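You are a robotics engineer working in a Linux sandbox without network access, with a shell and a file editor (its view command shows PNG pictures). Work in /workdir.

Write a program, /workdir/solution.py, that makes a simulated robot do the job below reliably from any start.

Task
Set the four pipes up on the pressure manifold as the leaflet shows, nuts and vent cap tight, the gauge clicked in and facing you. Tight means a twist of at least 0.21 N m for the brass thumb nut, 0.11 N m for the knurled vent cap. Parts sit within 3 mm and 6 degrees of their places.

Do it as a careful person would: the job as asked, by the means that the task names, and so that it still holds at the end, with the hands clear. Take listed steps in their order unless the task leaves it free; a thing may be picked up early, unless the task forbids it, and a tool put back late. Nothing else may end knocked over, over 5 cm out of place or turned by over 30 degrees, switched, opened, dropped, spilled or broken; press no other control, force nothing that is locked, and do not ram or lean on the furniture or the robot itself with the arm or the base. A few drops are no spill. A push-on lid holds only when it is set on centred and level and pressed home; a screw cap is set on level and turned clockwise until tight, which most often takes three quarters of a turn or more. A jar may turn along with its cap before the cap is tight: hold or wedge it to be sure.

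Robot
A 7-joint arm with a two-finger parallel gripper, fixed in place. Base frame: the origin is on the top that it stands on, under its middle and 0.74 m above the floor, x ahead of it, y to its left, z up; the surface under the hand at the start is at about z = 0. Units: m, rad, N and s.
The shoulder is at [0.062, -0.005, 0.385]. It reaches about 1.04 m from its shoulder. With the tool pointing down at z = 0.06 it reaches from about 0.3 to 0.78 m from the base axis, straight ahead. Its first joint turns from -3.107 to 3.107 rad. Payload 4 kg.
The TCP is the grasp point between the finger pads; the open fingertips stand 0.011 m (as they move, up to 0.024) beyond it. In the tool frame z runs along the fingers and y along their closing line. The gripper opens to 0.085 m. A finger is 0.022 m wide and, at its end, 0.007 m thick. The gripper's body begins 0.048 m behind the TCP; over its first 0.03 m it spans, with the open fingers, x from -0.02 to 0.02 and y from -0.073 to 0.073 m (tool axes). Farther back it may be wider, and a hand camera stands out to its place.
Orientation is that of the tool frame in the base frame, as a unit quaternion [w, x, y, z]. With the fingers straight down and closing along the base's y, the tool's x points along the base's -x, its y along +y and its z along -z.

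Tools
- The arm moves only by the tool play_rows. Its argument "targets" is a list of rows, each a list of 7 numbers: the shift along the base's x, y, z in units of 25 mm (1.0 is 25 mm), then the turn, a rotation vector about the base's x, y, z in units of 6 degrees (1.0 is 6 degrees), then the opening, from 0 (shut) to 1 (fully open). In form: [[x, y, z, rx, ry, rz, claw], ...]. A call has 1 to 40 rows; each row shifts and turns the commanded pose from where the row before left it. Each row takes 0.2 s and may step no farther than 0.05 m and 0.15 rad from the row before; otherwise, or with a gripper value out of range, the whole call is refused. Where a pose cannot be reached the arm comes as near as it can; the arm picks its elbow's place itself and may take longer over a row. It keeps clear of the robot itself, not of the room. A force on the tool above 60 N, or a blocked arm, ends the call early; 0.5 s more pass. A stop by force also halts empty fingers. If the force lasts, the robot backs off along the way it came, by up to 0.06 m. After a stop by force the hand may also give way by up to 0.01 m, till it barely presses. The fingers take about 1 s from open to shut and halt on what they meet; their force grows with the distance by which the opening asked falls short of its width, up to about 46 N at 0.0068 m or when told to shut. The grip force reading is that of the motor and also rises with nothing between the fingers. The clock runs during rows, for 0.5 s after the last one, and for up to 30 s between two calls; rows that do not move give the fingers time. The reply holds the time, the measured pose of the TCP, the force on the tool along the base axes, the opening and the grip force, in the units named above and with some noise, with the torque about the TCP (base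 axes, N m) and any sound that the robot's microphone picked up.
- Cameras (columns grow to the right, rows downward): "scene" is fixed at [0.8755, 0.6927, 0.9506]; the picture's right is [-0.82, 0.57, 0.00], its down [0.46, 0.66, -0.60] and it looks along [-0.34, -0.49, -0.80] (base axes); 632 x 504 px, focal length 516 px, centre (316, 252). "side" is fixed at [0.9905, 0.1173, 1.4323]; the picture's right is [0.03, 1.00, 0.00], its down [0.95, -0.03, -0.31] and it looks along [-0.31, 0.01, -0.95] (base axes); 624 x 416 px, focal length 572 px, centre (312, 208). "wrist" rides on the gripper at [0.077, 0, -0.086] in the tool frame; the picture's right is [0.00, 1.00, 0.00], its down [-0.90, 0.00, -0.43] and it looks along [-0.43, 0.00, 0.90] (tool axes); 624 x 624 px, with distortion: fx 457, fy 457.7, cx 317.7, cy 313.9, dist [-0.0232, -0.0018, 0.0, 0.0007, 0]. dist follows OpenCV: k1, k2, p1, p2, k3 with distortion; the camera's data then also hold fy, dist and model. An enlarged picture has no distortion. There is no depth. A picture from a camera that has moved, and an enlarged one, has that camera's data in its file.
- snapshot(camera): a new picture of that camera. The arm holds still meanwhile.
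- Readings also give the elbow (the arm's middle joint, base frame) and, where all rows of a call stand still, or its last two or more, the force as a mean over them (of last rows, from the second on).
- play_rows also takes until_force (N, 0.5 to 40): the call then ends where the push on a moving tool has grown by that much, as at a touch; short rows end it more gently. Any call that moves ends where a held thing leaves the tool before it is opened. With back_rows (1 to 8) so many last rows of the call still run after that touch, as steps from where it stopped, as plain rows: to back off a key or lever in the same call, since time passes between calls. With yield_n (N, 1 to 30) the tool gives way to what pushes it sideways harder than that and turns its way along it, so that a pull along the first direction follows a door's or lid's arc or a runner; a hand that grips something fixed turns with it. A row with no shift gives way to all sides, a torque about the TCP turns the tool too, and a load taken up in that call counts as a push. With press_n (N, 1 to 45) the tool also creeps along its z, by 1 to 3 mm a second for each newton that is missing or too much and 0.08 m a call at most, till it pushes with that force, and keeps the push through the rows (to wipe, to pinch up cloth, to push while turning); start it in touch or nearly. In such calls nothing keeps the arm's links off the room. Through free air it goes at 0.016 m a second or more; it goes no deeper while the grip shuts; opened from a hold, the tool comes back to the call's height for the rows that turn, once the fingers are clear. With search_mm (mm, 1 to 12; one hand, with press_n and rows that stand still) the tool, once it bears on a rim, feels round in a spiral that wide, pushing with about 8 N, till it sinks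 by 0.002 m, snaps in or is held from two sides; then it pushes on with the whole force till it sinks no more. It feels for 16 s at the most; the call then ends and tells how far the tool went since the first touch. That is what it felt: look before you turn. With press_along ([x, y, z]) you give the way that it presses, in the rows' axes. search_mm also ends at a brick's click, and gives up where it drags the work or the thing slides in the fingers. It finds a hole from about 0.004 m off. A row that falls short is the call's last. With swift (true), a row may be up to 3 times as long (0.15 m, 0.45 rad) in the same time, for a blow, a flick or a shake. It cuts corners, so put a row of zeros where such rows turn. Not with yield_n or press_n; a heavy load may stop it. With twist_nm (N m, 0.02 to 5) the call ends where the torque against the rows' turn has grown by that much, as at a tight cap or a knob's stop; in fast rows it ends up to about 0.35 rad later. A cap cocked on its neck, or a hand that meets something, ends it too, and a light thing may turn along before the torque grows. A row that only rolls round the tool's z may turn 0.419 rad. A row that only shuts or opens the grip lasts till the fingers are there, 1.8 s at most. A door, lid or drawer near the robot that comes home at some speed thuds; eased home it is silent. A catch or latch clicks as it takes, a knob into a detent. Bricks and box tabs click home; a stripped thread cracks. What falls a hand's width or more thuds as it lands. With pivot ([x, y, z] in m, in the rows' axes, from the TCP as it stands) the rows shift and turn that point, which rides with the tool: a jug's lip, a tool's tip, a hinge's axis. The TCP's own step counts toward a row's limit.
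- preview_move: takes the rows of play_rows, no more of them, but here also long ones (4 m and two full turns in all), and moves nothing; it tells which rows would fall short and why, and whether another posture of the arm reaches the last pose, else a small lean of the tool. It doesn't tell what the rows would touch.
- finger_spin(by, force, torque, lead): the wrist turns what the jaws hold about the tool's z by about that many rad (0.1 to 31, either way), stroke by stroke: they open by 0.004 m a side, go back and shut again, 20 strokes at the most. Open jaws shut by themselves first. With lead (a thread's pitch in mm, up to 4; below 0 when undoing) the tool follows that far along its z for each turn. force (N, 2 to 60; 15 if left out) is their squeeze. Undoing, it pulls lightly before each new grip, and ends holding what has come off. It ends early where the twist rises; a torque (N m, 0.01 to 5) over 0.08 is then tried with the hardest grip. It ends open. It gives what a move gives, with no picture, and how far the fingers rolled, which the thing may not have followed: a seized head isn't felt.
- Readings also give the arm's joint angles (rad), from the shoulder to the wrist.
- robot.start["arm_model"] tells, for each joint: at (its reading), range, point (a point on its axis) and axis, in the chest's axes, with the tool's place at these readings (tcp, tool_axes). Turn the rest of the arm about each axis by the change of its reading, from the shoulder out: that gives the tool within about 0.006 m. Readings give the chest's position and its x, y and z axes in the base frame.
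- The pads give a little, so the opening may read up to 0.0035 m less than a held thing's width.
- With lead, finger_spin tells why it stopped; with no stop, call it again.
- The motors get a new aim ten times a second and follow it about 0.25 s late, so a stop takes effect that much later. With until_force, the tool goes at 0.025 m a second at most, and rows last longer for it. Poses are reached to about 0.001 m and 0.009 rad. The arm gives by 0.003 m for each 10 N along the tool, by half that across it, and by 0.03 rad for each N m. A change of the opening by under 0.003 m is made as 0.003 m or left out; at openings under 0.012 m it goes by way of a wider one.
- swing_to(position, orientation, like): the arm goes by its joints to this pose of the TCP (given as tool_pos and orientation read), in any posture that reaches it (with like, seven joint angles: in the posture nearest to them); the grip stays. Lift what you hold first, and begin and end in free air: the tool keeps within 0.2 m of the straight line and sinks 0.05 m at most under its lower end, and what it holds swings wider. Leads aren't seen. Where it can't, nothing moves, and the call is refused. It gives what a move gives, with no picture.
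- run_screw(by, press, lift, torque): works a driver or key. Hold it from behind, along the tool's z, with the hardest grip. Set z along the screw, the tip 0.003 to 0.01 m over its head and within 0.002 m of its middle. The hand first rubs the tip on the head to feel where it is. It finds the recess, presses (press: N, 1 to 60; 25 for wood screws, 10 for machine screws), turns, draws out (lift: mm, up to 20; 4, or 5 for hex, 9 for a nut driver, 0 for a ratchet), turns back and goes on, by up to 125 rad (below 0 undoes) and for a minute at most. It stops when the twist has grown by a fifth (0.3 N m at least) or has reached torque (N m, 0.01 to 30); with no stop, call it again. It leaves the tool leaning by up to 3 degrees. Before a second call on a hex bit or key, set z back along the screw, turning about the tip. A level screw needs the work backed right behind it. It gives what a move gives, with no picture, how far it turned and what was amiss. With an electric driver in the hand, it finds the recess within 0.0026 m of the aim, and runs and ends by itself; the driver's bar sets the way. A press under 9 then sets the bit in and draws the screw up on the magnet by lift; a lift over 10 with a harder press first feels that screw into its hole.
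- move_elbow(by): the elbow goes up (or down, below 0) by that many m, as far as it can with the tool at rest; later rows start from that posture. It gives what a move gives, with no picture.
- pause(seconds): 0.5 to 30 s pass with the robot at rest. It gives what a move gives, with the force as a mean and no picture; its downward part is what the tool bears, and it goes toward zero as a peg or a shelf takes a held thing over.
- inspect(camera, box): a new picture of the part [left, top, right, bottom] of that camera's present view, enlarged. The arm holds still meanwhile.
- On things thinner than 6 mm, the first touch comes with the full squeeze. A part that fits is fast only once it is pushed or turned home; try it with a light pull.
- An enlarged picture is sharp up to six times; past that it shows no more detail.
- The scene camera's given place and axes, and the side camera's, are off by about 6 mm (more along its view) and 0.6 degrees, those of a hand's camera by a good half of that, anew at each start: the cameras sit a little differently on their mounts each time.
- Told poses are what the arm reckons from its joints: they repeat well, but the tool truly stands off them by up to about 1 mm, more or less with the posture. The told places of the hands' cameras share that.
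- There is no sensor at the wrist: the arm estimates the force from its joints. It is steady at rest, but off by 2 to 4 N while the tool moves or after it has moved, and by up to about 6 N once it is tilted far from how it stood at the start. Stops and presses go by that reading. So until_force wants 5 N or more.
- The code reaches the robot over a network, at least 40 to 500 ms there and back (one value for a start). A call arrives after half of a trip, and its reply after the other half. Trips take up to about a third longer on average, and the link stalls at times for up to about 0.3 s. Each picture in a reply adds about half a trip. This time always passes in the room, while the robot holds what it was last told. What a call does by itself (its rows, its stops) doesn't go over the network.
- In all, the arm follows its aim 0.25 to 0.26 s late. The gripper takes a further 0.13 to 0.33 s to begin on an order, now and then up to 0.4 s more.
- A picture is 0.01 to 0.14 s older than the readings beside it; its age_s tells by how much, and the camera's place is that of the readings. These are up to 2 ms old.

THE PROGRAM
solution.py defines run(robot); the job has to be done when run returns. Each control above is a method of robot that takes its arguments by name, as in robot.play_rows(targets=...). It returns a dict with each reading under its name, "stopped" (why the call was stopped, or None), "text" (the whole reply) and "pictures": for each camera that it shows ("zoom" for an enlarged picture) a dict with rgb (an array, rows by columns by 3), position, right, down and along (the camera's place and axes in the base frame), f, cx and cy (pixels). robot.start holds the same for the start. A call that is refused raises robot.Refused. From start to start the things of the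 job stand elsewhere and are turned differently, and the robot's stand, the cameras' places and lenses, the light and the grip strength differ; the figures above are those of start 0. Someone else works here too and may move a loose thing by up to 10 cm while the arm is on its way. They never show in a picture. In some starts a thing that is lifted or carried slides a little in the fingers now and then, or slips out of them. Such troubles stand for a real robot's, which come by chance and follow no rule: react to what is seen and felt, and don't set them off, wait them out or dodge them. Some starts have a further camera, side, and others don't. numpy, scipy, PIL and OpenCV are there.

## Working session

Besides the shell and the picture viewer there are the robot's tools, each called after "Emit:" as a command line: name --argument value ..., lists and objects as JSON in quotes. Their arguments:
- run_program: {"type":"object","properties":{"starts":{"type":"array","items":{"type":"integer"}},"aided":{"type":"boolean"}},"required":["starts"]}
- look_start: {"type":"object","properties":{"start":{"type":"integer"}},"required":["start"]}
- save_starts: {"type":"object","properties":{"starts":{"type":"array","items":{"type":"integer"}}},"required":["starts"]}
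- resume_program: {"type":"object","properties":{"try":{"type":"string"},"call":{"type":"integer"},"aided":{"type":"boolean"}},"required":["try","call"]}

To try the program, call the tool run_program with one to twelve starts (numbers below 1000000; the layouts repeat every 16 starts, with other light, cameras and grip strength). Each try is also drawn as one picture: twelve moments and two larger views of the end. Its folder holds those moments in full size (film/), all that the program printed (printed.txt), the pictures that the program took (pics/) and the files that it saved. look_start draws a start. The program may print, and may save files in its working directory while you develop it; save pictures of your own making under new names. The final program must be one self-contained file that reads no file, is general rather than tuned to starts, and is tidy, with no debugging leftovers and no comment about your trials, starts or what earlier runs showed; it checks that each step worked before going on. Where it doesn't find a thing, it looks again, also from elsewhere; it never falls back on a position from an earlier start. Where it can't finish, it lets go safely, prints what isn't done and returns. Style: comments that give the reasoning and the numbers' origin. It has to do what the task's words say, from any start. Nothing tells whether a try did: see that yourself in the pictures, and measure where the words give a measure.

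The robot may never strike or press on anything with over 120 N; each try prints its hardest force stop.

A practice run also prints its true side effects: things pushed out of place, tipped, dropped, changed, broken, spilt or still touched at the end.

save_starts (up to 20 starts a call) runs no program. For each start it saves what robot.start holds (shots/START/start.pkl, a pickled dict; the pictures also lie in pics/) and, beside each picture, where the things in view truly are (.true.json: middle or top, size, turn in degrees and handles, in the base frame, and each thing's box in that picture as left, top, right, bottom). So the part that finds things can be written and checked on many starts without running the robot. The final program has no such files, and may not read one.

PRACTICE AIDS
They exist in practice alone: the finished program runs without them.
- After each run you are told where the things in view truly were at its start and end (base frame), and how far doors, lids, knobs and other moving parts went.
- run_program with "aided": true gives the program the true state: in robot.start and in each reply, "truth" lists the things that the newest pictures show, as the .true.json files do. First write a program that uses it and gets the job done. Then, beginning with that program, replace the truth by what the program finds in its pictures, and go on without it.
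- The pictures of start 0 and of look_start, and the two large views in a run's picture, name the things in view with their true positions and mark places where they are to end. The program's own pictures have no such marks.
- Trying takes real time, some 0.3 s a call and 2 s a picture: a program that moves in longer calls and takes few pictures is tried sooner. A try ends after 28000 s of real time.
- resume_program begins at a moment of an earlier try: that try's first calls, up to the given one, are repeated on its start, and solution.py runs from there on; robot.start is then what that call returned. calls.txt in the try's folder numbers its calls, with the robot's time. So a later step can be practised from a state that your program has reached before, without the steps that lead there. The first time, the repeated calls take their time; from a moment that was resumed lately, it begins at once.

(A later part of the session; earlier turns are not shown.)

```bash
cd /workdir; cat src/50_bench.py
```

```text
# ---------------------------------------------------------------------------
# The bench: what is where, and getting about over it
# ---------------------------------------------------------------------------

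PARTS = {"yoke": 1, "gauge": 1, **{pipe: 1 for pipe in PIPES}, "stopper": 4, "nut": 2, "gasket": 4, "cap": 1}
# The leaflet, the tallest thing, ends at 0.27 m.
SURVEY_HEIGHT = 0.36
# A pipe on a tray ends at 0.1 m; passing over that clears one that was moved unseen, too.
TRAVEL_FLOOR = 0.12
# The stages of a fit (mm) for a thing whose place is known to a millimetre or two.
FINE = (1.8, 1.2, 0.8, 0.6, 0.6)
# A force that surely is a touch: the arm's estimate is off by up to 6 N in motion.
BUMP = 12


class Bench:
    def __init__(self, robot):
        self.arm = Arm(robot)
        self.things = []
        self.held = None  # a Thing, posed in the tool's frame
        self.table = None  # points known to lie on the table
        self.correction = np.eye(4)
        self.whole = View(robot.start["pictures"]["wrist"], self.arm.tool, self.arm.width)

    def all(self, kind):
        return [thing for thing in self.things if thing.kind == kind]

    def one(self, kind):
        return self.all(kind)[0]

    def without(self, *some):
        return [thing for thing in self.things if thing not in some]

    def in_hand(self):
        """The held thing, posed in the base frame."""
        return self.held.placed(self.arm.tool @ self.held.at)

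    def outline(self, width):
        """Points all over the hand and what it holds, in the tool's frame."""
        points = hand_points(round(width, 3))
        if self.held:
            points = np.vstack([points] + [apply(self.held.at, solid.edges(np.ones(3))[0]) for solid in self.held.solids])
        return points

    # -- Moving ---------------------------------------------------------------

    def route(self, to, floor):
        """Rows that swing the hand round to a pose, or to a point over it, rising over what is in the way."""
        a, b = self.arm.polar(), to_polar(to)
        stride = 0.025 if self.held else 0.04
        way = np.linalg.norm([b[0] - a[0], (b[1] - a[1]) * max(a[0], b[0]), b[2] - a[2]])
        turning = abs(b[1] - a[1] + b[5] - a[5]) + np.linalg.norm(b[3:5] - a[3:5])
        shares = np.linspace(0, 1, int(max(way / stride, turning / 0.125)) + 2)
        path = [from_polar(a + (b - a) * share) for share in shares]
        terrain = Terrain(self.things)
        points = self.outline(self.arm.width)
        rises = np.array([terrain.shortfall(tool, points, floor) for tool in path])
        # The arm cuts corners by about a row, so each rise holds for the next rows too.
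        rises = np.maximum(ndimage.maximum_filter1d(rises, 3), 0)
        rises = (rises - 0.7 * stride * np.abs(np.subtract.outer(*[np.arange(len(path))] * 2))).max(axis=1)
        path = [raised(tool, rise) for tool, rise in zip(path, rises)]
        rows = blend(self.arm.aim, path[0], stride) + path[:1]
        for start, end in zip(path, path[1:]):
            rows += blend(start, end, 0.049, 0.14)
        return rows + path[-1:]

    def travel(self, to, opening=None, floor=TRAVEL_FLOOR):
        """Goes to a pose by way of free air, and feels its way down the last stretch."""
        if self.arm.wound() and np.linalg.norm(to - self.arm.aim) > 0.2:
            self.unwind()
        rows = self.route(to, floor)
        if not self.arm.reaches(rows + [to]):
            self.arm.call("move_elbow", by=0.3)
            if not self.arm.reaches(rows + [to]):
                raise Trouble("the arm doesn't reach")
        # Empty fingers change their opening, but only once they have risen.
        late = len(rows) if self.held or opening is None else len(rows) - min(len(rows) // 2, 6)
        self.check(self.arm.follow(rows, [self.arm.opening] * late + [opening] * (len(rows) - late)))
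        self.arm.square_up()
        if self.arm.aim[2, 3] - to[2, 3] > 5 * MM:
            self.check(self.arm.line(to, until_force=BUMP))

    def unwind(self):
        """High up and nearly straight, the wrist can go back to its usual bend while the hand hardly moves."""
        _, azimuth, _, _, _, roll = self.arm.polar()
        self.arm.follow(self.route(from_polar([0.63, azimuth, 0.44, 0, -0.79, roll]), 0.3))
        self.arm.swing(from_polar([0.63, azimuth, 0.44, 0, -0.7, 0]), [azimuth, 0.35, 0, 1.6, 0, 0.5, 0])

    @staticmethod
    def check(stopped):
        if stopped:
            raise Trouble(f"the arm stopped: {stopped}")

    # -- Taking pictures ------------------------------------------------------

    def snap(self, thing=None, margin=0.015):
        """The whole picture, or the part round a thing enlarged."""
        low, side = np.zeros(2), self.whole.size.min()
        if thing:
            local = apply(inverse(self.arm.tool @ LENS @ self.correction), thing.centre())
            # Enlarging gains nothing beyond six times.
            side = int(np.clip(2 * (thing.radius + margin) * self.whole.f / local[2], side / 6, side))
            low = np.clip(self.whole.centre + self.whole.f * local[:2] / local[2] - side / 2, 0, self.whole.size - side)
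        reply = self.arm.call("inspect", camera="wrist", box=[int(v) for v in (*low, *(low + side))])
        view = View(reply["pictures"]["zoom"], self.arm.tool, self.arm.width, self.whole.white if thing else None)
        if not thing:
            self.whole = view
        self.mount([view])
        return view

    def mount(self, views):
        """Applies the calibration, and masks the leaflet, whose drawings look like the parts."""
        for view in views:
            view.mount(self.correction, 0.014 if self.things else 0.03)
            for leaflet in self.all("leaflet"):
                view.hide(apply(leaflet.at, leaflet.solids[0].corners()), 0.01 * view.f)

    def viewpoints(self, thing, count, distance):
        """Tool poses that show the thing unhidden and from well apart, for little travel."""
        centre, tools = thing.centre(), []
        for slant, azimuth, roll, far in itertools.product(
                (0.15, 0.45, 0.7), np.radians(np.arange(0, 360, 30)), np.radians(np.arange(-90, 91, 30)), (1, 1.25, 1.6)):
            along = turn(UP * azimuth) @ turn((0, slant, 0)) @ -UP
            camera = turn_onto(LENS[:3, 2] * (1, -1, -1), turn(-UP * (azimuth + roll)) @ along)
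            rot = turn(UP * (azimuth + roll)) @ camera @ DOWN
            tools.append(pose(centre - far * distance * along - rot @ LENS[:3, 3], rot))
        tools, terrain = np.array(tools), Terrain(self.things)
        tools = tools[np.isfinite(terrain.strain(tools)) & (tools[:, 2, 2] < -0.6)]
        tools = tools[[terrain.shortfall(tool, self.outline(FULL_OPEN)[::3], TRAVEL_FLOOR) <= 0 for tool in tools]]
        if not len(tools):
            raise Trouble(f"there is no way to look at the {thing.kind}")
        eyes = tools[:, :3, :3] @ LENS[:3, 3] + tools[:, :3, 3]
        ways, spans = unit(eyes - centre), np.linalg.norm(eyes - centre, axis=1)
        corners = thing.corners()[::len(thing.hull) // 8 + 1]
        tall = [other for other in self.without(thing) if other.corners()[:, 2].max() > centre[2] + 0.01]
        hidden = np.mean([np.isfinite(first_met(tall, corner, unit(eyes - corner))[0]) for corner in corners], axis=0)
        polars = np.array([to_polar(tool) for tool in tools])
        costs = 2 * hidden + 4 * spans + 0.4 * np.arccos(-tools[:, 2, 2]) + 0.5 * (ways[:, 2] > 0.95) + terrain.strain(tools)
        chosen, roll = [], self.arm.polar()[5]
        for _ in range(count):
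            apart = np.arccos(np.clip(ways @ ways[chosen].T, -1, 1)).min(axis=1, initial=0.7)
            chosen.append(np.argmin(costs + 0.1 * np.abs(polars[:, 5] - roll) - 3 * apart))
            roll = polars[chosen[-1], 5]
        return tools[chosen]

    def views_of(self, thing, count=2, distance=0.25, zoom=True):
        """Whole pictures of the thing's place, and enlarged ones."""
        wide, close = [], []
        for tool in self.viewpoints(thing, count, distance):
            self.travel(tool, FULL_OPEN)
            wide.append(self.snap())
            if zoom:
                close.append(self.snap(thing))
        return wide, close

    def sweep(self, again=False):
        """Pictures nearly straight down, from two arcs round the robot. Leaning
        out by 0.445 rad sets the camera upright. A second sweep looks from elsewhere."""
        azimuths = np.arange(-97.5, 98, 15) if again else np.arange(-90, 91, 15)
        if self.arm.polar()[1] > 0:
            azimuths = azimuths[::-1]
        near, far = ((0.5, -0.1), (0.72, -0.6)) if again else ((0.44, -0.25), (0.66, -0.445))
        views = []
        for (radius, lean), azimuth in [(near, a) for a in azimuths] + [(far, a) for a in azimuths[::-1]]:
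            self.travel(from_polar([radius, np.radians(azimuth), SURVEY_HEIGHT, 0, lean, 0]), FULL_OPEN, 0.3)
            views.append(self.snap())
        return views

    @staticmethod
    def evidence(views, centre=None):
        if centre is not None:
            return Evidence(views, centre[:2] - 0.2, centre[:2] + 0.2)
        eyes = np.array([view.eye[:2] for view in views])
        return Evidence(views, eyes.min(axis=0) - 0.3, eyes.max(axis=0) + 0.3)

    # -- Knowing where things are -----------------------------------------------

    def survey(self):
        """Finds everything, and calibrates the camera."""
        self.arm.line(raised(self.arm.aim, max(SURVEY_HEIGHT - self.arm.aim[2, 3], 0)))
        self.arm.square_up()
        self.things, views = [], []
        for again in (False, True):
            views += self.sweep(again)
            if len(self.things) < 2:
                evidence = self.evidence(views)
                self.things = find("manifold", 1, evidence, [], 0.3)
                self.things += find("leaflet", 1, evidence, self.things, 0.2)
                if len(self.things) < 2:
                    continue
                self.calibrate(views)
            self.mount(views)
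            evidence = self.evidence(views)
            for kind, count in PARTS.items():
                self.things += find(kind, count - len(self.all(kind)), evidence, self.things, 0.5)
            if all(len(self.all(kind)) == count for kind, count in PARTS.items()):
                break
        if len(self.things) < 2:
            raise Trouble("the manifold or the leaflet is nowhere to be seen")
        self.find_trays(views)
        self.table = np.vstack([thing.corners()[:, :2] for thing in self.things])

    def calibrate(self, views):
        """Looks at the manifold with the hand rolled and leant in six ways."""
        manifold, near = self.one("manifold"), []
        terrain = Terrain(self.things)
        for roll, lean, height in ((-1.6, 0, 0.3), (-0.8, 0.2, 0.24), (0, -0.3, 0.22), (0.8, 0.2, 0.24), (1.6, 0, 0.3), (0, 0.1, 0.33)):
            tool = from_polar([*to_polar(manifold.at)[:2], height, 0, lean, roll])
            camera = tool @ LENS
            aimed = camera[:3, 3] + camera[:3, 2] * (0.03 - camera[2, 3]) / camera[2, 2]
            tool = shifted(tool, (manifold.at[:3, 3] - aimed) * (1, 1, 0))
            tool = raised(tool, max(terrain.shortfall(tool, hand_points(FULL_OPEN), 0), 0))
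            if np.isfinite(terrain.strain(tool[None])[0]):
                self.travel(tool)
                near.append(self.snap())
        fitted, self.correction = calibrate(near + best_views(views, manifold, 5), manifold, np.eye(4), (6, 4, 3, 2, 1.5, 1, 1, 0.7))
        manifold.move(fitted.at)

    def read_leaflet(self):
        """The pipes in the order of the ports."""
        leaflet = self.one("leaflet")
        wide, _ = self.views_of(Thing("drawing", leaflet.at, [Block((-15, 55, 1), (190, 95, 2), None, SHEET)]), 2, zoom=False)
        for view in wide:
            view.mount(self.correction)
        leaflet.move(fit(leaflet, wide, self.without(leaflet), STANDING).at)
        return read_order(leaflet, wide)

    def find_trays(self, views):
        """The trays are as grey as shadows are, so they are sought from what lies on their pegs."""
        gaskets = np.array([gasket.centre() for gasket in self.all("gasket") if gasket.centre()[2] > 0.015])
        if len(gaskets) > 1:
            row = flat_pose(*gaskets.mean(axis=0), heading(np.linalg.svd(gaskets - gaskets.mean(axis=0))[2][0]))
            self.things.append(find_tray("gasket tray", row, 75, views, self.things))
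        for yoke in self.all("yoke"):
            self.things.append(find_tray("yoke tray", yoke.at, -65, views, self.things))

    def track(self, base, views, slides=(10, 6, 4, 2.5)):
        """Follows the manifold or a tray, which slides at a touch of 2 N. The parts that
        are set up hide much of the manifold, so their edges count too. Returns the fit's support."""
        seated = [part for part in self.things if part.seated and bears(base, part)]
        body, others = base.laden(seated), self.without(base, *seated) + ([self.in_hand()] if self.held else [])
        loose = np.array([MM, MM, 1e-6, 1e-5, 1e-5, 0.003])
        fitted = fit(body, views, others, loose, FINE)
        if fitted.support < 0.6:
            slid = fit(body, views, others, slides[0] * loose, slides + FINE)
            # One picture is easily misread, so it has to speak the more clearly for a jump.
            fitted = slid if slid.support > fitted.support + 0.15 / len(views) else fitted
        self.shift(base, fitted.at)
        return fitted.support

    def shift(self, thing, at):
        """What is on the manifold or a tray goes along with it."""
        riders = [other for other in self.things if other.kind in PARTS and thing.kind not in PARTS and bears(thing, other)]
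        change = at @ inverse(thing.at)
        for other in [thing] + riders:
            other.move(change @ other.at)

    def measure(self, thing, wide, close, also):
        """Fits a loose thing to close views, from its last pose and those in `also`. Returns whether it is there."""
        others = self.without(thing)
        guesses = [thing] + [thing.placed(at) for at in also]
        if thing.kind in ("nut", "cap", "gauge"):
            # From afar these look much the same either way up.
            flip = pose(thing.middle) @ pose(rot=turn(np.pi * (UP if thing.kind == "gauge" else np.array([1, 0, 0]))))
            guesses.append(thing.placed(thing.at @ flip @ pose(-thing.middle)))
        for attempt in range(2):
            fits = [fit(fit(guess, wide, others), close, others, reaches=FINE) for guess in guesses]
            for each in fits:
                each.share = likeness(each, close, others)
            best = max(fits, key=merit)
            if attempt or (best.support > 0.6 and best.share > 0.5):
                break
            guesses = fits + find(thing.kind, 1, self.evidence(wide, thing.centre()), others)
        there = best.support > 0.45 and best.share > 0.5
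        if there:
            thing.move(best.at)
        return there

    def find_near(self, thing):
        """Looks for a thing within 0.2 m of its last place. Returns whether it is there."""
        wide, _ = self.views_of(thing, 4, 0.36, False)
        found = find(thing.kind, 1, self.evidence(wide, thing.centre()), self.without(thing), 0.5)
        if found:
            self.shift(thing, found[0].at)
        return bool(found)

    def seek(self, kind, others):
        """Looks all over the table for one more thing of a kind."""
        for again in (False, True):
            for thing in find(kind, 1, self.evidence(self.sweep(again)), others, 0.5):
                return thing
        raise Lost(f"the {kind} is nowhere to be seen")

    def find_again(self, thing):
        """The sweeps reach past the table's edges, so they aren't made with a part in the hand."""
        if not self.find_near(thing):
            if self.held:
                raise Trouble(f"the {thing.kind} isn't where it was")
            self.shift(thing, self.seek(thing.kind, self.without(thing)).at)

    def examine(self, thing, also=()):
        """Measures a loose thing from close by, and makes sure of its neighbours."""
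        for _ in range(3):
            wide, close = self.views_of(thing)
            centre = thing.centre()
            for base in self.all("gasket tray") + self.all("yoke tray") + self.all("manifold"):
                if bears(base, thing, 0.04):
                    self.track(base, wide)
            there = self.measure(thing, wide, close, also)
            # One that has moved lay at the edge of the enlarged pictures.
            sharp = there and np.linalg.norm(thing.centre() - centre) < 0.015
            for other in self.without(thing):
                near = other.kind in PARTS and np.linalg.norm(other.centre() - centre) < 0.15
                if near and not (other.seated or other.missed) and likeness(other, wide, self.without(other), unseen=1) < 0.35:
                    other.missed = not self.find_near(other)
            if sharp:
                return
            if not there:
                self.find_again(thing)
            also = ()
        raise Trouble(f"the {thing.kind} can't be made out")
```

```bash
cd /workdir; cat dev/see.py dev/moves.py; python dev/moves.py 038_start10 1205 1224 q; python dev/see.py 038_start10 3 500 1207 1209 1213 1219 1226 1236; ls runs/038_start10/pics | tail -130 | head -20
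```

```text
# see.py RUN cols width call...  : logged pictures with the outlines known at the time
import sys; sys.path[:0]=['/workdir','/workdir/dev']
from viz import *
run=sys.argv[1]; L,S=logged(run); ims=[]
for c in sys.argv[4:]:
    c=min(L,key=lambda k:abs(k-int(c))); v,K,h=view_of(run,L[c]); K=[t for t in K if t.kind!='leaflet']+([h] if h else [])
    im=draw(v,[t for t in K if v.sees(t.corners()).any()],K); cv2.putText(im,str(c),(8,28),0,0.9,(0,255,255),2); ims.append(im)
mont(ims,'/workdir/dbg/a.png',int(sys.argv[2]),int(sys.argv[3]))
import sys; sys.path[:0]=['/workdir','/workdir/dev']
from viz import *
D=pickle.load(open('/workdir/runs/%s/log.pkl'%sys.argv[1],'rb'))
for m in D['moves']:
    if int(sys.argv[2])<=m[0]<=int(sys.argv[3]) and m[1]!='inspect':
        p=to_polar(m[2]); print(m[0],m[1][:7],np.round(m[2][:3,3]*1e3,1).tolist(),'lean %.2f %.2f roll %.2f'%tuple(p[3:]),'w %.1f'%(m[3]*1e3),'F',np.round(m[4],1).tolist(),'q' ,np.round(m[6],2).tolist() if len(sys.argv)>4 else '',*m[7].values(),'n',m[8])
1206 preview [509.5, 532.4, 152.1] lean -0.12 -0.17 roll 0.79 w 85.2 F [-0.8, 0.3, -0.7] q [0.86, 1.05, -0.14, 0.99, 0.3, 0.96, 0.58] n 17
1207 play_ro [575.2, 495.0, 150.9] lean 0.18 -0.10 roll -0.33 w 85.2 F [-0.7, 0.2, -1.2] q [0.66, 1.17, -0.09, 0.72, -0.11, 1.18, -0.22] n 16
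1210 preview [575.2, 495.0, 150.9] lean 0.18 -0.10 roll -0.33 w 85.2 F [-0.7, 0.2, -1.2] q [0.66, 1.17, -0.09, 0.72, -0.11, 1.18, -0.22] n 9
1211 play_ro [544.0, 515.7, 143.9] lean -0.31 -0.10 roll -0.51 w 62.4 F [-1.7, 1.0, 0.0] q [1.02, 1.18, 0.22, 0.76, 0.13, 1.16, -0.68] n 8
1212 play_ro [544.0, 515.0, 69.4] lean -0.32 -0.10 roll -0.51 w 62.4 F [-0.4, 0.9, -0.1] q [1.03, 1.28, 0.22, 0.76, 0.13, 1.05, -0.72] 12 n 3
1213 play_ro [544.4, 515.1, 71.4] lean -0.32 -0.10 roll -0.51 w 62.4 F [-0.1, 0.7, -0.1] q [1.03, 1.28, 0.22, 0.77, 0.13, 1.05, -0.72] n 3
1215 play_ro [544.5, 515.5, 60.7] lean -0.31 -0.10 roll -0.51 w 62.4 F [-1.6, 1.3, 0.4] q [1.03, 1.3, 0.22, 0.76, 0.13, 1.04, -0.72] n 1
1216 play_ro [546.8, 509.1, 31.7] lean -0.31 -0.10 roll -0.50 w 62.4 F [-0.3, 0.9, 1.0] q [1.02, 1.33, 0.22, 0.78, 0.12, 0.99, -0.73] 12 n 10
1217 play_ro [546.6, 509.4, 32.1] lean -0.31 -0.10 roll -0.50 w 47.6 F [-0.4, 0.9, 1.2] q [1.02, 1.33, 0.22, 0.78, 0.12, 0.99, -0.73] n 1
1218 play_ro [544.7, 516.1, 62.1] lean -0.31 -0.10 roll -0.51 w 47.6 F [-0.6, 1.1, -1.0] q [1.02, 1.3, 0.22, 0.76, 0.12, 1.04, -0.72] n 5
1220 preview [544.7, 516.1, 62.1] lean -0.31 -0.10 roll -0.51 w 47.6 F [-0.6, 1.1, -1.0] q [1.02, 1.3, 0.22, 0.76, 0.12, 1.04, -0.72] n 28
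1221 play_ro [546.8, 511.6, 154.6] lean -0.30 -0.10 roll -0.49 w 25.2 F [-1.5, 1.6, -0.1] q [1.01, 1.16, 0.21, 0.76, 0.13, 1.17, -0.66] n 27
1222 play_ro [546.3, 511.7, 195.0] lean -0.30 -0.10 roll -0.49 w 0.0 F [-0.7, 1.0, 0.0] q [1.01, 1.11, 0.21, 0.73, 0.13, 1.24, -0.64] 40 n 6
1223 preview [546.3, 511.7, 195.0] lean -0.30 -0.10 roll -0.49 w 0.0 F [-0.7, 1.0, 0.0] q [1.01, 1.11, 0.21, 0.73, 0.13, 1.24, -0.64] n 19
1224 play_ro [561.3, 31.0, 289.2] lean 0.00 0.00 roll -0.58 w 85.2 F [-1.6, 1.0, 0.6] q [0.21, 0.56, 0.24, 1.49, -0.15, 1.11, -0.45] n 18
710_zoom.json
710_zoom.png
713_zoom.json
713_zoom.png
714_zoom.json
714_zoom.png
717_zoom.json
717_zoom.png
718_zoom.json
718_zoom.png
723_zoom.json
723_zoom.png
728_zoom.json
728_zoom.png
732_zoom.json
732_zoom.png
733_zoom.json
733_zoom.png
743_zoom.json
743_zoom.png
```

View /workdir/dbg/a.png

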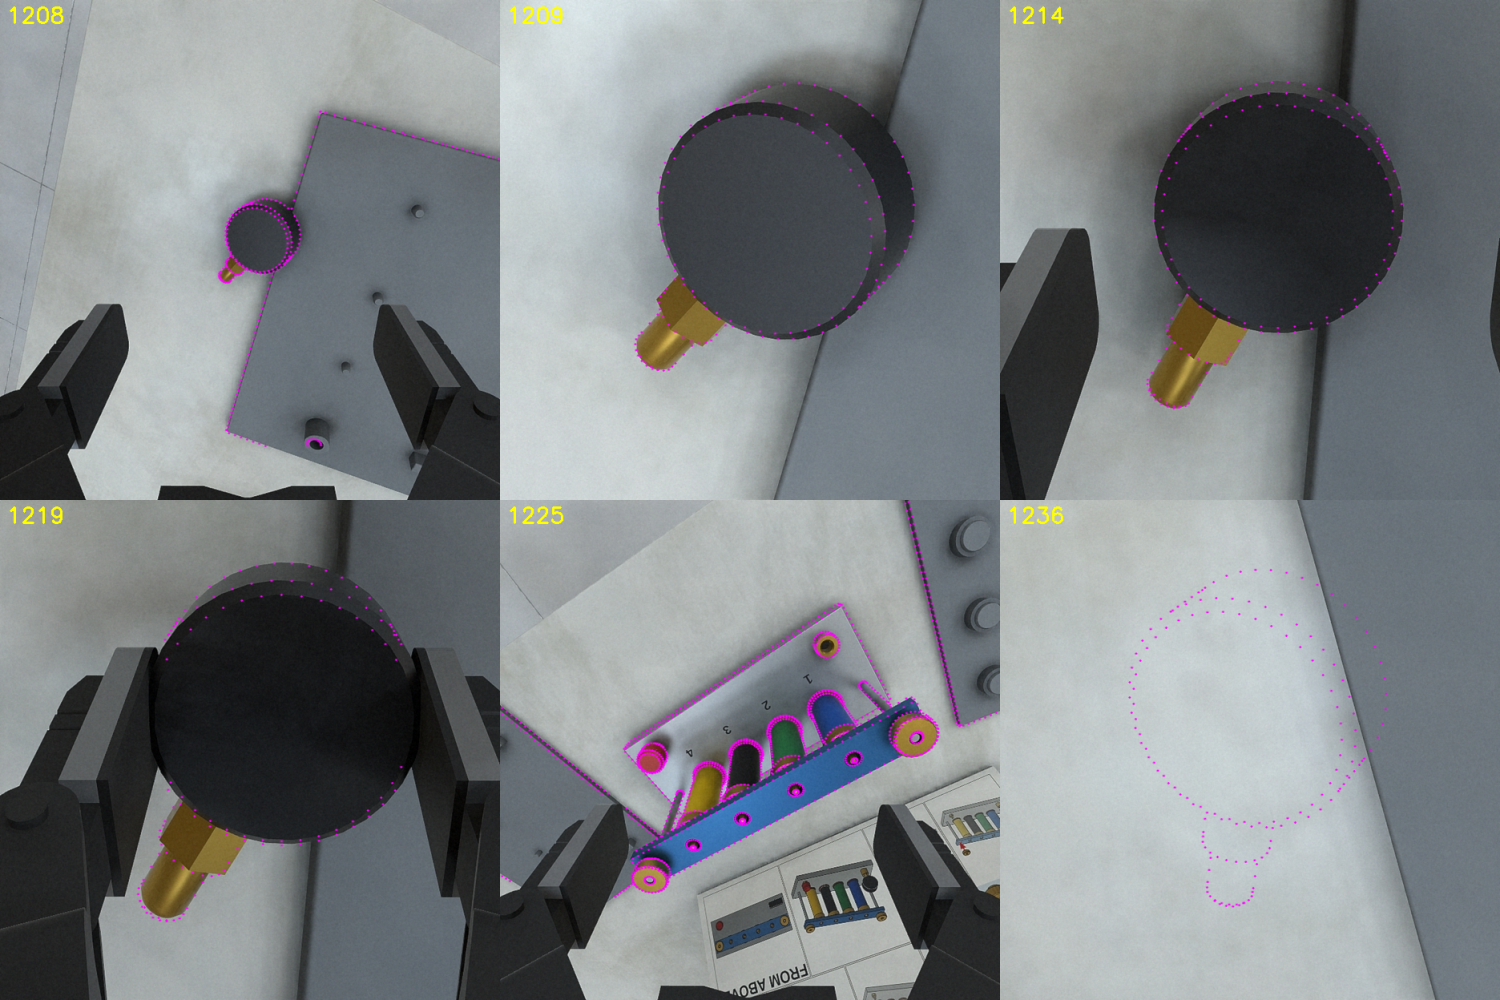

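View /workdir/runs/038_start10/film.png

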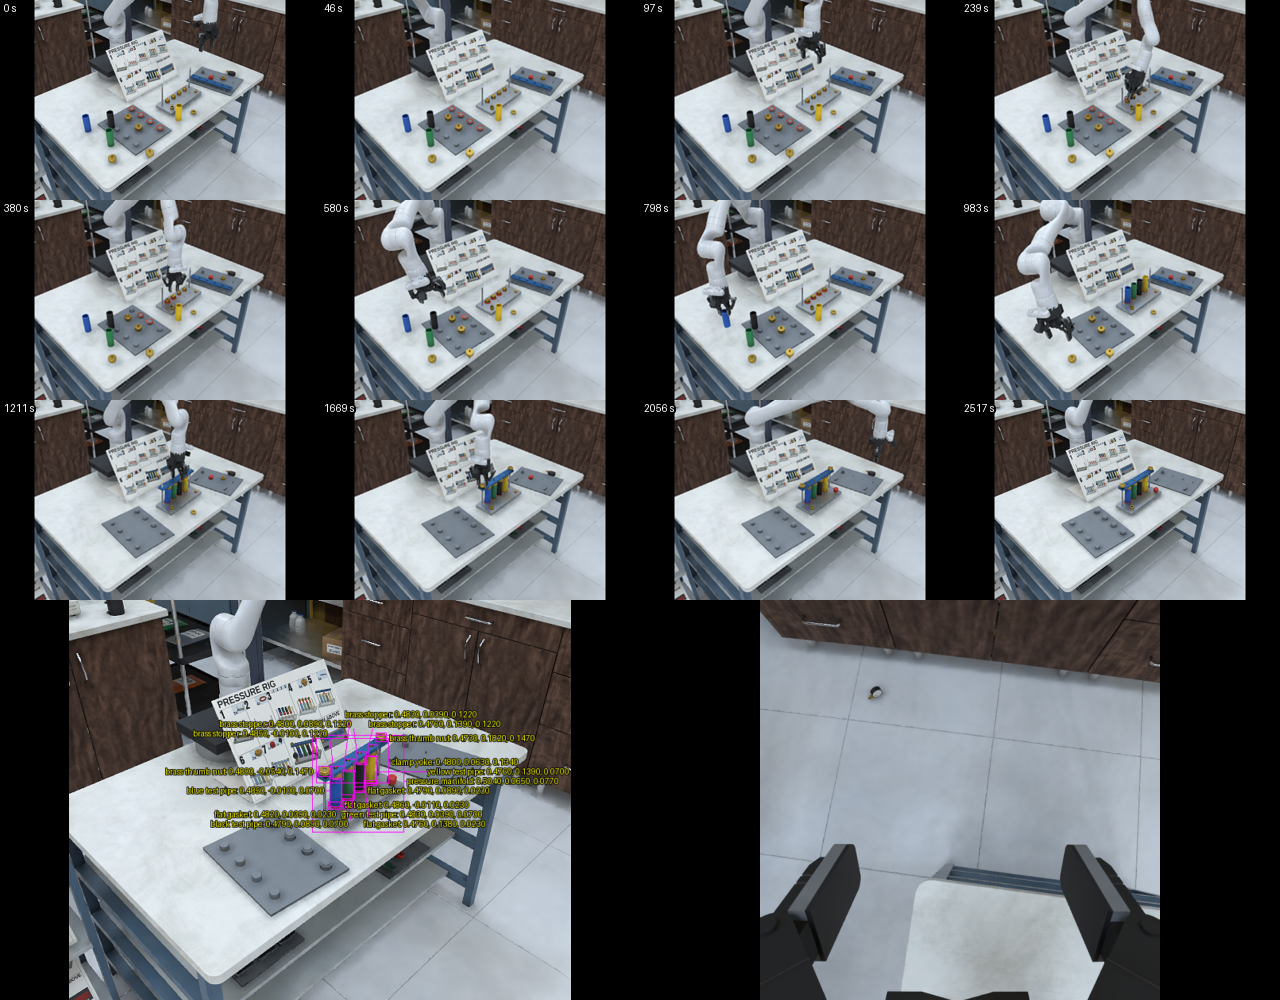

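```bash
cd /workdir; grep -n -B8 -A3 "TRUTH new place yellow" runs/038_start4/dev.txt | cut -c1-160 | head -30; python dev/moves.py 038_start9 190 200;  python dev/see.py 038_start9 3 500 189 190 195 203 204 208
```

```text
28-[337 443s]   track manifold [-0.2, -0.1] -0.02 sup 0.56
29-[342 450s]   hanging [0.5, 0.4] tilt 1.4 err [0.6, 0.3, -0.1] tilt 0
30-[342 450s] == gasket on port 2 (real 687 cpu 86 rss 471)
31-[351 459s] examined gasket [466.9, -38.3, 22.3] tilt 0.3 err [-0.1, 0.7, 0.3] tilt 0
32-[361 482s]   TRUTH new place blue test pipe [350.0, -296.0, 16.0] tilt 90
33-[361 482s]   TRUTH new place flat gasket [525.0, -47.0, 22.0] tilt 0
34-[361 482s]   TRUTH new place brass stopper [509.0, -107.0, 28.0] tilt 0
35-[361 482s]   TRUTH new place brass stopper [449.0, -173.0, 28.0] tilt 0
36:[361 482s]   TRUTH new place yellow test pipe [258.0, -247.0, 16.0] tilt 90
37-[362 483s]   pushed, opening 52.0
38-[371 491s]   track gasket tray [-7.0, -9.3] 3.06 sup 0.79
39-[379 498s] examined gasket [432.7, -48.1, 19.4] tilt 31.0 err [0.7, -0.1, 0.4] tilt 31
191 preview [495.2, -289.1, 160.4] lean -0.01 0.00 roll 0.58 w 84.8 F [-0.3, -0.4, -1.5] q  n 21
192 play_ro [468.4, -292.0, 130.4] lean 0.00 -0.01 roll -1.47 w 51.5 F [-1.2, -1.0, 0.3] q  n 20
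193 play_ro [467.2, -292.0, 68.8] lean 0.00 -0.00 roll -1.47 w 51.5 F [-0.6, -0.2, -0.3] q  12 n 3
195 play_ro [467.5, -291.9, 34.0] lean 0.00 -0.00 roll -1.48 w 51.5 F [-0.6, 0.3, 0.9] q  12 n 9
196 play_ro [467.4, -292.0, 32.9] lean 0.00 0.01 roll -1.48 w 51.5 F [-0.3, 0.7, -0.5] q  n 3
197 play_ro [467.5, -291.6, 33.3] lean -0.00 -0.00 roll -1.47 w 51.5 F [-0.7, 0.4, -0.1] q  n 3
198 play_ro [499.7, -309.9, 46.6] lean -0.00 0.01 roll -1.48 w 52.5 F [-4.1, 2.9, 3.7] q  n 27
199 play_ro [500.0, -310.8, 75.4] lean -0.01 -0.00 roll -1.48 w 51.5 F [-1.3, 0.2, -0.1] q  n 1
200 preview [500.0, -310.8, 75.4] lean -0.01 -0.00 roll -1.48 w 51.5 F [-1.3, 0.2, -0.1] q  n 8
```

View /workdir/dbg/a.png

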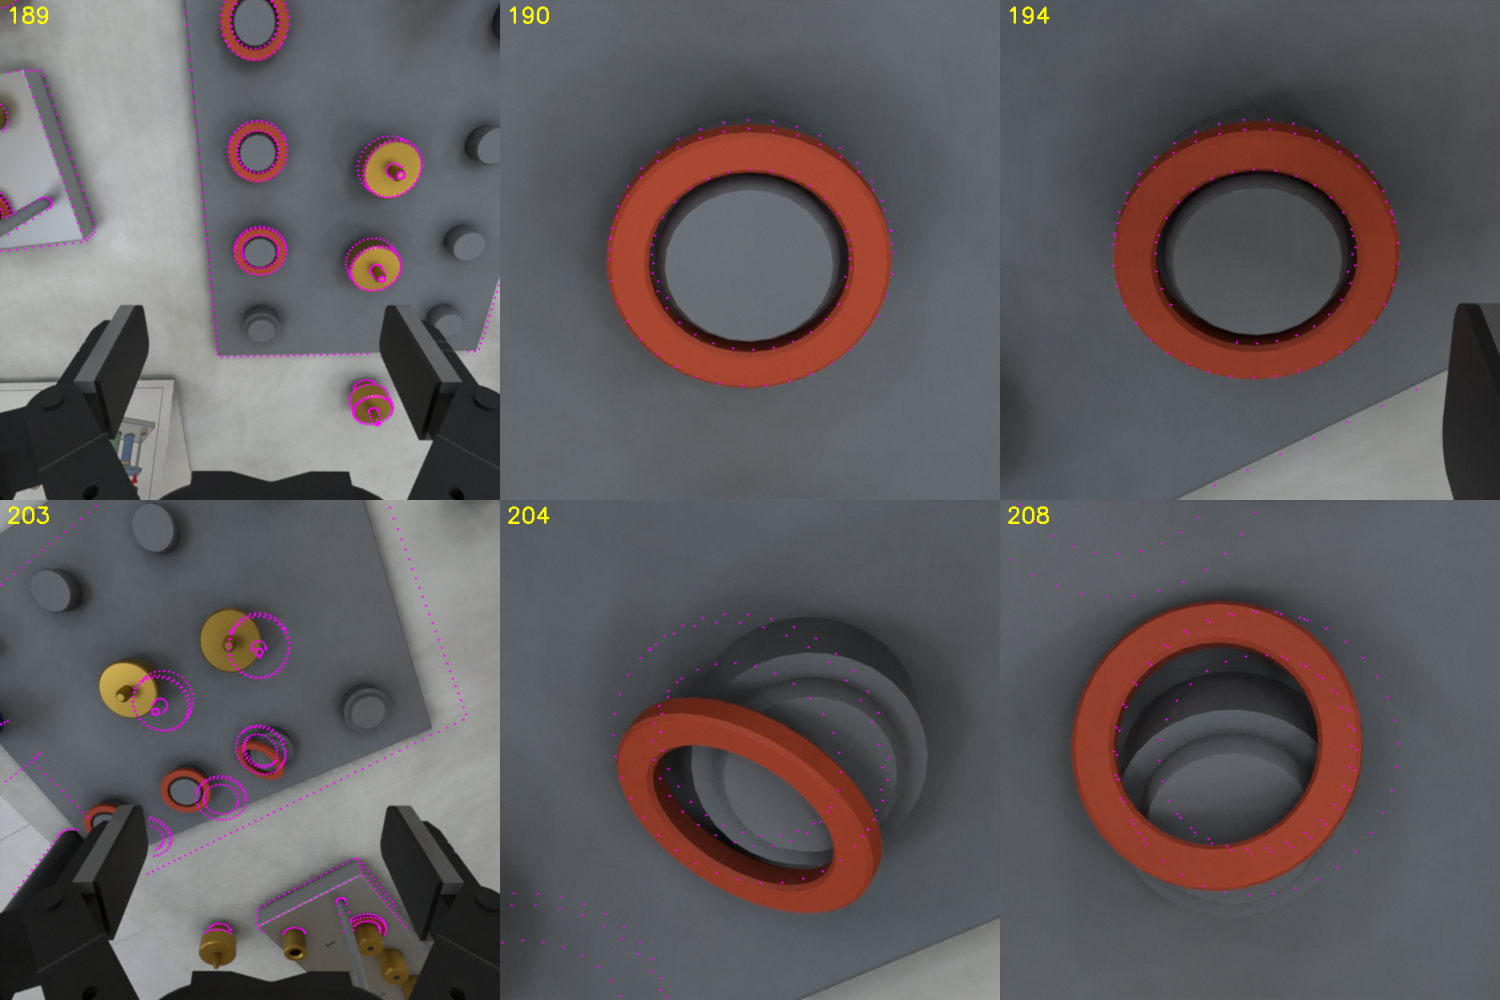

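```bash
cd /workdir
cat src/25_parts.py | sed -n 1,152p | grep -n -i -E "tray|peg|gasket|HOLDER" ; cat src/20_arm.py | sed -n 60,202p; cat build.py
```

```text
29:PEGS = [spot(x, 75) for x in (-105, -35, 35, 105)]
30:HOLDER = spot(-100, 32)
40:    "gasket tray": [Block((-145, -115, 0), (145, 115, 8), "grey")]
41:    + [Lathe([(0, 8), (15, 8), (15, 20), (12, 20), (12, 24), (0, 24)], None, at) for at in PEGS]
43:    "yoke tray": [Block((-145, -105, 0), (145, 105, 8), "grey"), Block((-135, -85, 8), (135, -45, 19.5)),
44:                  rod(10.3, 8, 26, None, HOLDER), mouth(5.7, 26.1, HOLDER)]
50:    "gasket": [Lathe([(13, 0), (18.5, 0), (18.5, 3), (13, 3), (13, 0)], "red")],
133:    """Whether a part lies over the manifold or a tray, or within a margin of it."""
    """The arm at each of the tool poses, with its elbow up: the places of wrist
    and elbow, and a cost that grows as the joints near their stops."""
    rot = tools[:, :3, :3]
    wrist = tools[:, :3, 3] - WRIST * rot[:, :, 2]
    way = wrist - SHOULDER
    span, flat = np.linalg.norm(way, axis=1), np.hypot(way[:, 0], way[:, 1])
    out = np.c_[way[:, :2] / flat[:, None], 0 * flat]
    cosine = (FOREARM ** 2 + span ** 2 - UPPER_ARM ** 2) / (2 * FOREARM * span)
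    slope = (np.arctan2(way[:, 2], flat) - np.arccos(np.clip(cosine, -1, 1)))[:, None]
    along = np.cos(slope) * out + np.sin(slope) * UP
    over = np.cos(slope) * UP - np.sin(slope) * out
    elbow = wrist - FOREARM * along
    rel = np.stack([over, np.cross(along, over), along], 1) @ rot
    bend = np.arccos(np.clip(rel[:, 2, 2], -1, 1))
    roll = np.arctan2(rel[:, 1, 0] - rel[:, 0, 1], rel[:, 0, 0] + rel[:, 1, 1])
    # Joint 4 allows spans of 0.243 to 0.735 m, joint 6 2.04 rad and joint 7 3.05 rad.
    # An upper arm that stands upright may tip over backward, where joint 1 runs out.
    forward = ((elbow - SHOULDER) * out).sum(axis=1)
    limits = np.array([ramp(span, 0.3, 0.27), ramp(span, 0.69, 0.725), ramp(forward, 0.1, 0.06),
                       ramp(bend, 1.6, 1.85), ramp(np.abs(roll), 2.3, 2.7)])
    # A wrist that is straight, or bent outward, may come out of it wound up by half a turn.
    straight = ramp(-rel[:, 0, 2], 0.4, 0.1)
    return wrist, elbow, np.where(limits.max(axis=0) < 1, 0.3 * (limits.sum(axis=0) + straight) + 0.03 * roll ** 2, np.inf)


def to_polar(T):
    """A tool pose as radius, azimuth, height, lean (two numbers) and roll, the
    last three taken from the arm's own plane. Blending these never winds the
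    wrist past its stop. Roll 0 has the camera on the far side."""
    way = T[:3, 3] - SHOULDER
    rot = turn(-UP * heading(way)) @ T[:3, :3]
    lean = turn_onto(-UP, rot[:, 2])
    return np.r_[np.hypot(way[0], way[1]), heading(way), T[2, 3], turn_of(lean)[:2], heading(lean.T @ rot[:, 0])]


def from_polar(polar):
    radius, azimuth, z, lean_x, lean_y, roll = polar
    swing = turn(UP * azimuth)
    return pose(SHOULDER * (1, 1, 0) + swing @ (radius, 0, z),
                swing @ turn((lean_x, lean_y, 0)) @ turn(UP * roll) @ DOWN)


def blend(a, b, step, turn_step=0.12):
    """The poses of a straight move from a to b, one for each row."""
    shift, spin = b[:3, 3] - a[:3, 3], turn_of(b[:3, :3] @ a[:3, :3].T)
    n = int(max(1, np.ceil(np.linalg.norm(shift) / step), np.ceil(np.linalg.norm(spin) / turn_step)))
    return [pose(a[:3, 3] + shift * k / n, turn(spin * k / n) @ a[:3, :3]) for k in range(1, n + 1)]


class Arm:
    """Rows count from the commanded pose, so that pose is kept here as `aim`,
    beside the measured one, `tool`."""

    def __init__(self, robot):
        self.robot = robot
        self.read(robot.start)
        self.aim = self.tool
        self.opening = self.width
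        self.heard = ""

    def read(self, reply):
        w, x, y, z = reply["orientation"]
        self.tool = pose(reply["tool_pos"], Rotation.from_quat([x, y, z, w]).as_matrix())
        self.width = reply["grip_width"]
        self.force = np.array(reply["force"])
        self.torque = np.array(reply["wrist_torque"])
        self.joints = reply["joint angles"]

    def call(self, name, **arguments):
        try:
            reply = getattr(self.robot, name)(**arguments)
        except self.robot.Refused as refusal:
            raise Trouble(f"{name} was refused ({refusal})")
        if "tool_pos" in reply:
            self.read(reply)
        self.heard += str(reply.get("heard") or "")
        return reply

    def rows(self, poses, openings=None):
        rows = []
        for a, b, opening in zip([self.aim] + poses, poses, openings or [self.opening] * len(poses)):
            spin = turn_of(b[:3, :3] @ a[:3, :3].T) / np.radians(6)
            rows.append([float(v) for v in (*(b - a)[:3, 3] / 0.025, *spin, min(opening / FULL_OPEN, 1))])
        return rows

    def follow(self, poses, openings=None, **options):
        """Plays one row for each pose. Returns why it stopped early, or None."""
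        for k in range(0, len(poses), 40):
            some = openings and openings[k:k + 40]
            self.reply = self.call("play_rows", targets=self.rows(poses[k:k + 40], some), **options)
            self.aim, self.opening = poses[k:k + 40][-1], some[-1] if some else self.opening
            if self.reply["stopped"]:
                self.aim = self.tool
                return self.reply["stopped"]
        return None

    def reaches(self, poses):
        """Asks the robot whether it can follow the poses."""
        some = poses[::-1][::len(poses) // 30 + 1][::-1]
        try:
            return "fall short" not in self.call("preview_move", targets=self.rows(some))["text"]
        except Trouble:
            return False

    def polar(self):
        """The aim in polar form, with a roll of near half a turn on the side where joint 7 stands."""
        polar = to_polar(self.aim)
        if abs(polar[5]) > 2 and polar[5] * self.joints[6] < 0:
            polar[5] += 2 * np.pi * np.sign(self.joints[6])
        return polar

    def line(self, to, step=0.03, **options):
        return self.follow(blend(self.aim, to, step), **options)

    def settle(self, to, within=0.5 * MM):
        """Joint friction leaves the tool up to 2 mm off its aim. Taking out the
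        whole error at once only overshoots, so 70 % goes in each round."""
        for _ in range(4):
            error, spin = (to - self.tool)[:3, 3], turn_of(to[:3, :3] @ self.tool[:3, :3].T)
            if np.abs(error).max() < within and np.linalg.norm(spin) < 12 * within:
                break
            aim = pose(self.aim[:3, 3] + 0.7 * error, turn(0.7 * spin) @ self.aim[:3, :3])
            self.line(aim, max(np.linalg.norm(error) / 3, 0.2 * MM))
        self.aim = to

    def square_up(self):
        """Swinging about, the elbow drifts sideways. Kept up, it clears the
        table, and the arm's errors are much the same each time."""
        if abs(self.joints[2]) > 0.3:
            self.call("move_elbow", by=0.3)
        self.aim = self.tool

    def wound(self):
        """Whether the wrist is out of its usual bend, where joint 5 may run into its stop."""
        return self.joints[5] < 0.1 or abs(self.joints[4]) > 2

    def swing(self, to, like):
        x, y, z, w = Rotation.from_matrix(to[:3, :3]).as_quat().tolist()
        self.call("swing_to", position=to[:3, 3].tolist(), orientation=[w, x, y, z], like=[float(v) for v in like])
        self.aim = self.tool

    def grip(self, opening):
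        self.follow([self.aim], [opening])
import sys,glob,pickle
import numpy as np
# build.py [dev tail [RUN CALL]]: src/*.py -> lib.py and solution.py (+ dev/log.py + tail; with RUN CALL the logged state is embedded)
parts=[open(f).read().rstrip()+'\n' for f in sorted(glob.glob('/workdir/src/*.py'))]
text='\n\n'.join(parts)
open('/workdir/lib.py','w').write(text)
def plain(x):
    if isinstance(x,np.ndarray): return x.tolist()
    if isinstance(x,dict): return {k:plain(v) for k,v in x.items()}
    if isinstance(x,(list,tuple)): return [plain(v) for v in x]
    return x.item() if isinstance(x,np.generic) else x
if len(sys.argv)>1:
    text+='\n\n'+open('/workdir/dev/log.py').read()
    if len(sys.argv)>2:
        st=pickle.load(open('/workdir/runs/%s/log.pkl'%sys.argv[2],'rb'))['states'][int(sys.argv[3])]
        text+='\nRESUME=(%s,%r)\n'%(sys.argv[3],plain(st))
    else: text+='\nRESUME=None\n'
    text+='\n\n'+open(sys.argv[1]).read()
open('/workdir/solution.py','w').write(text)
```

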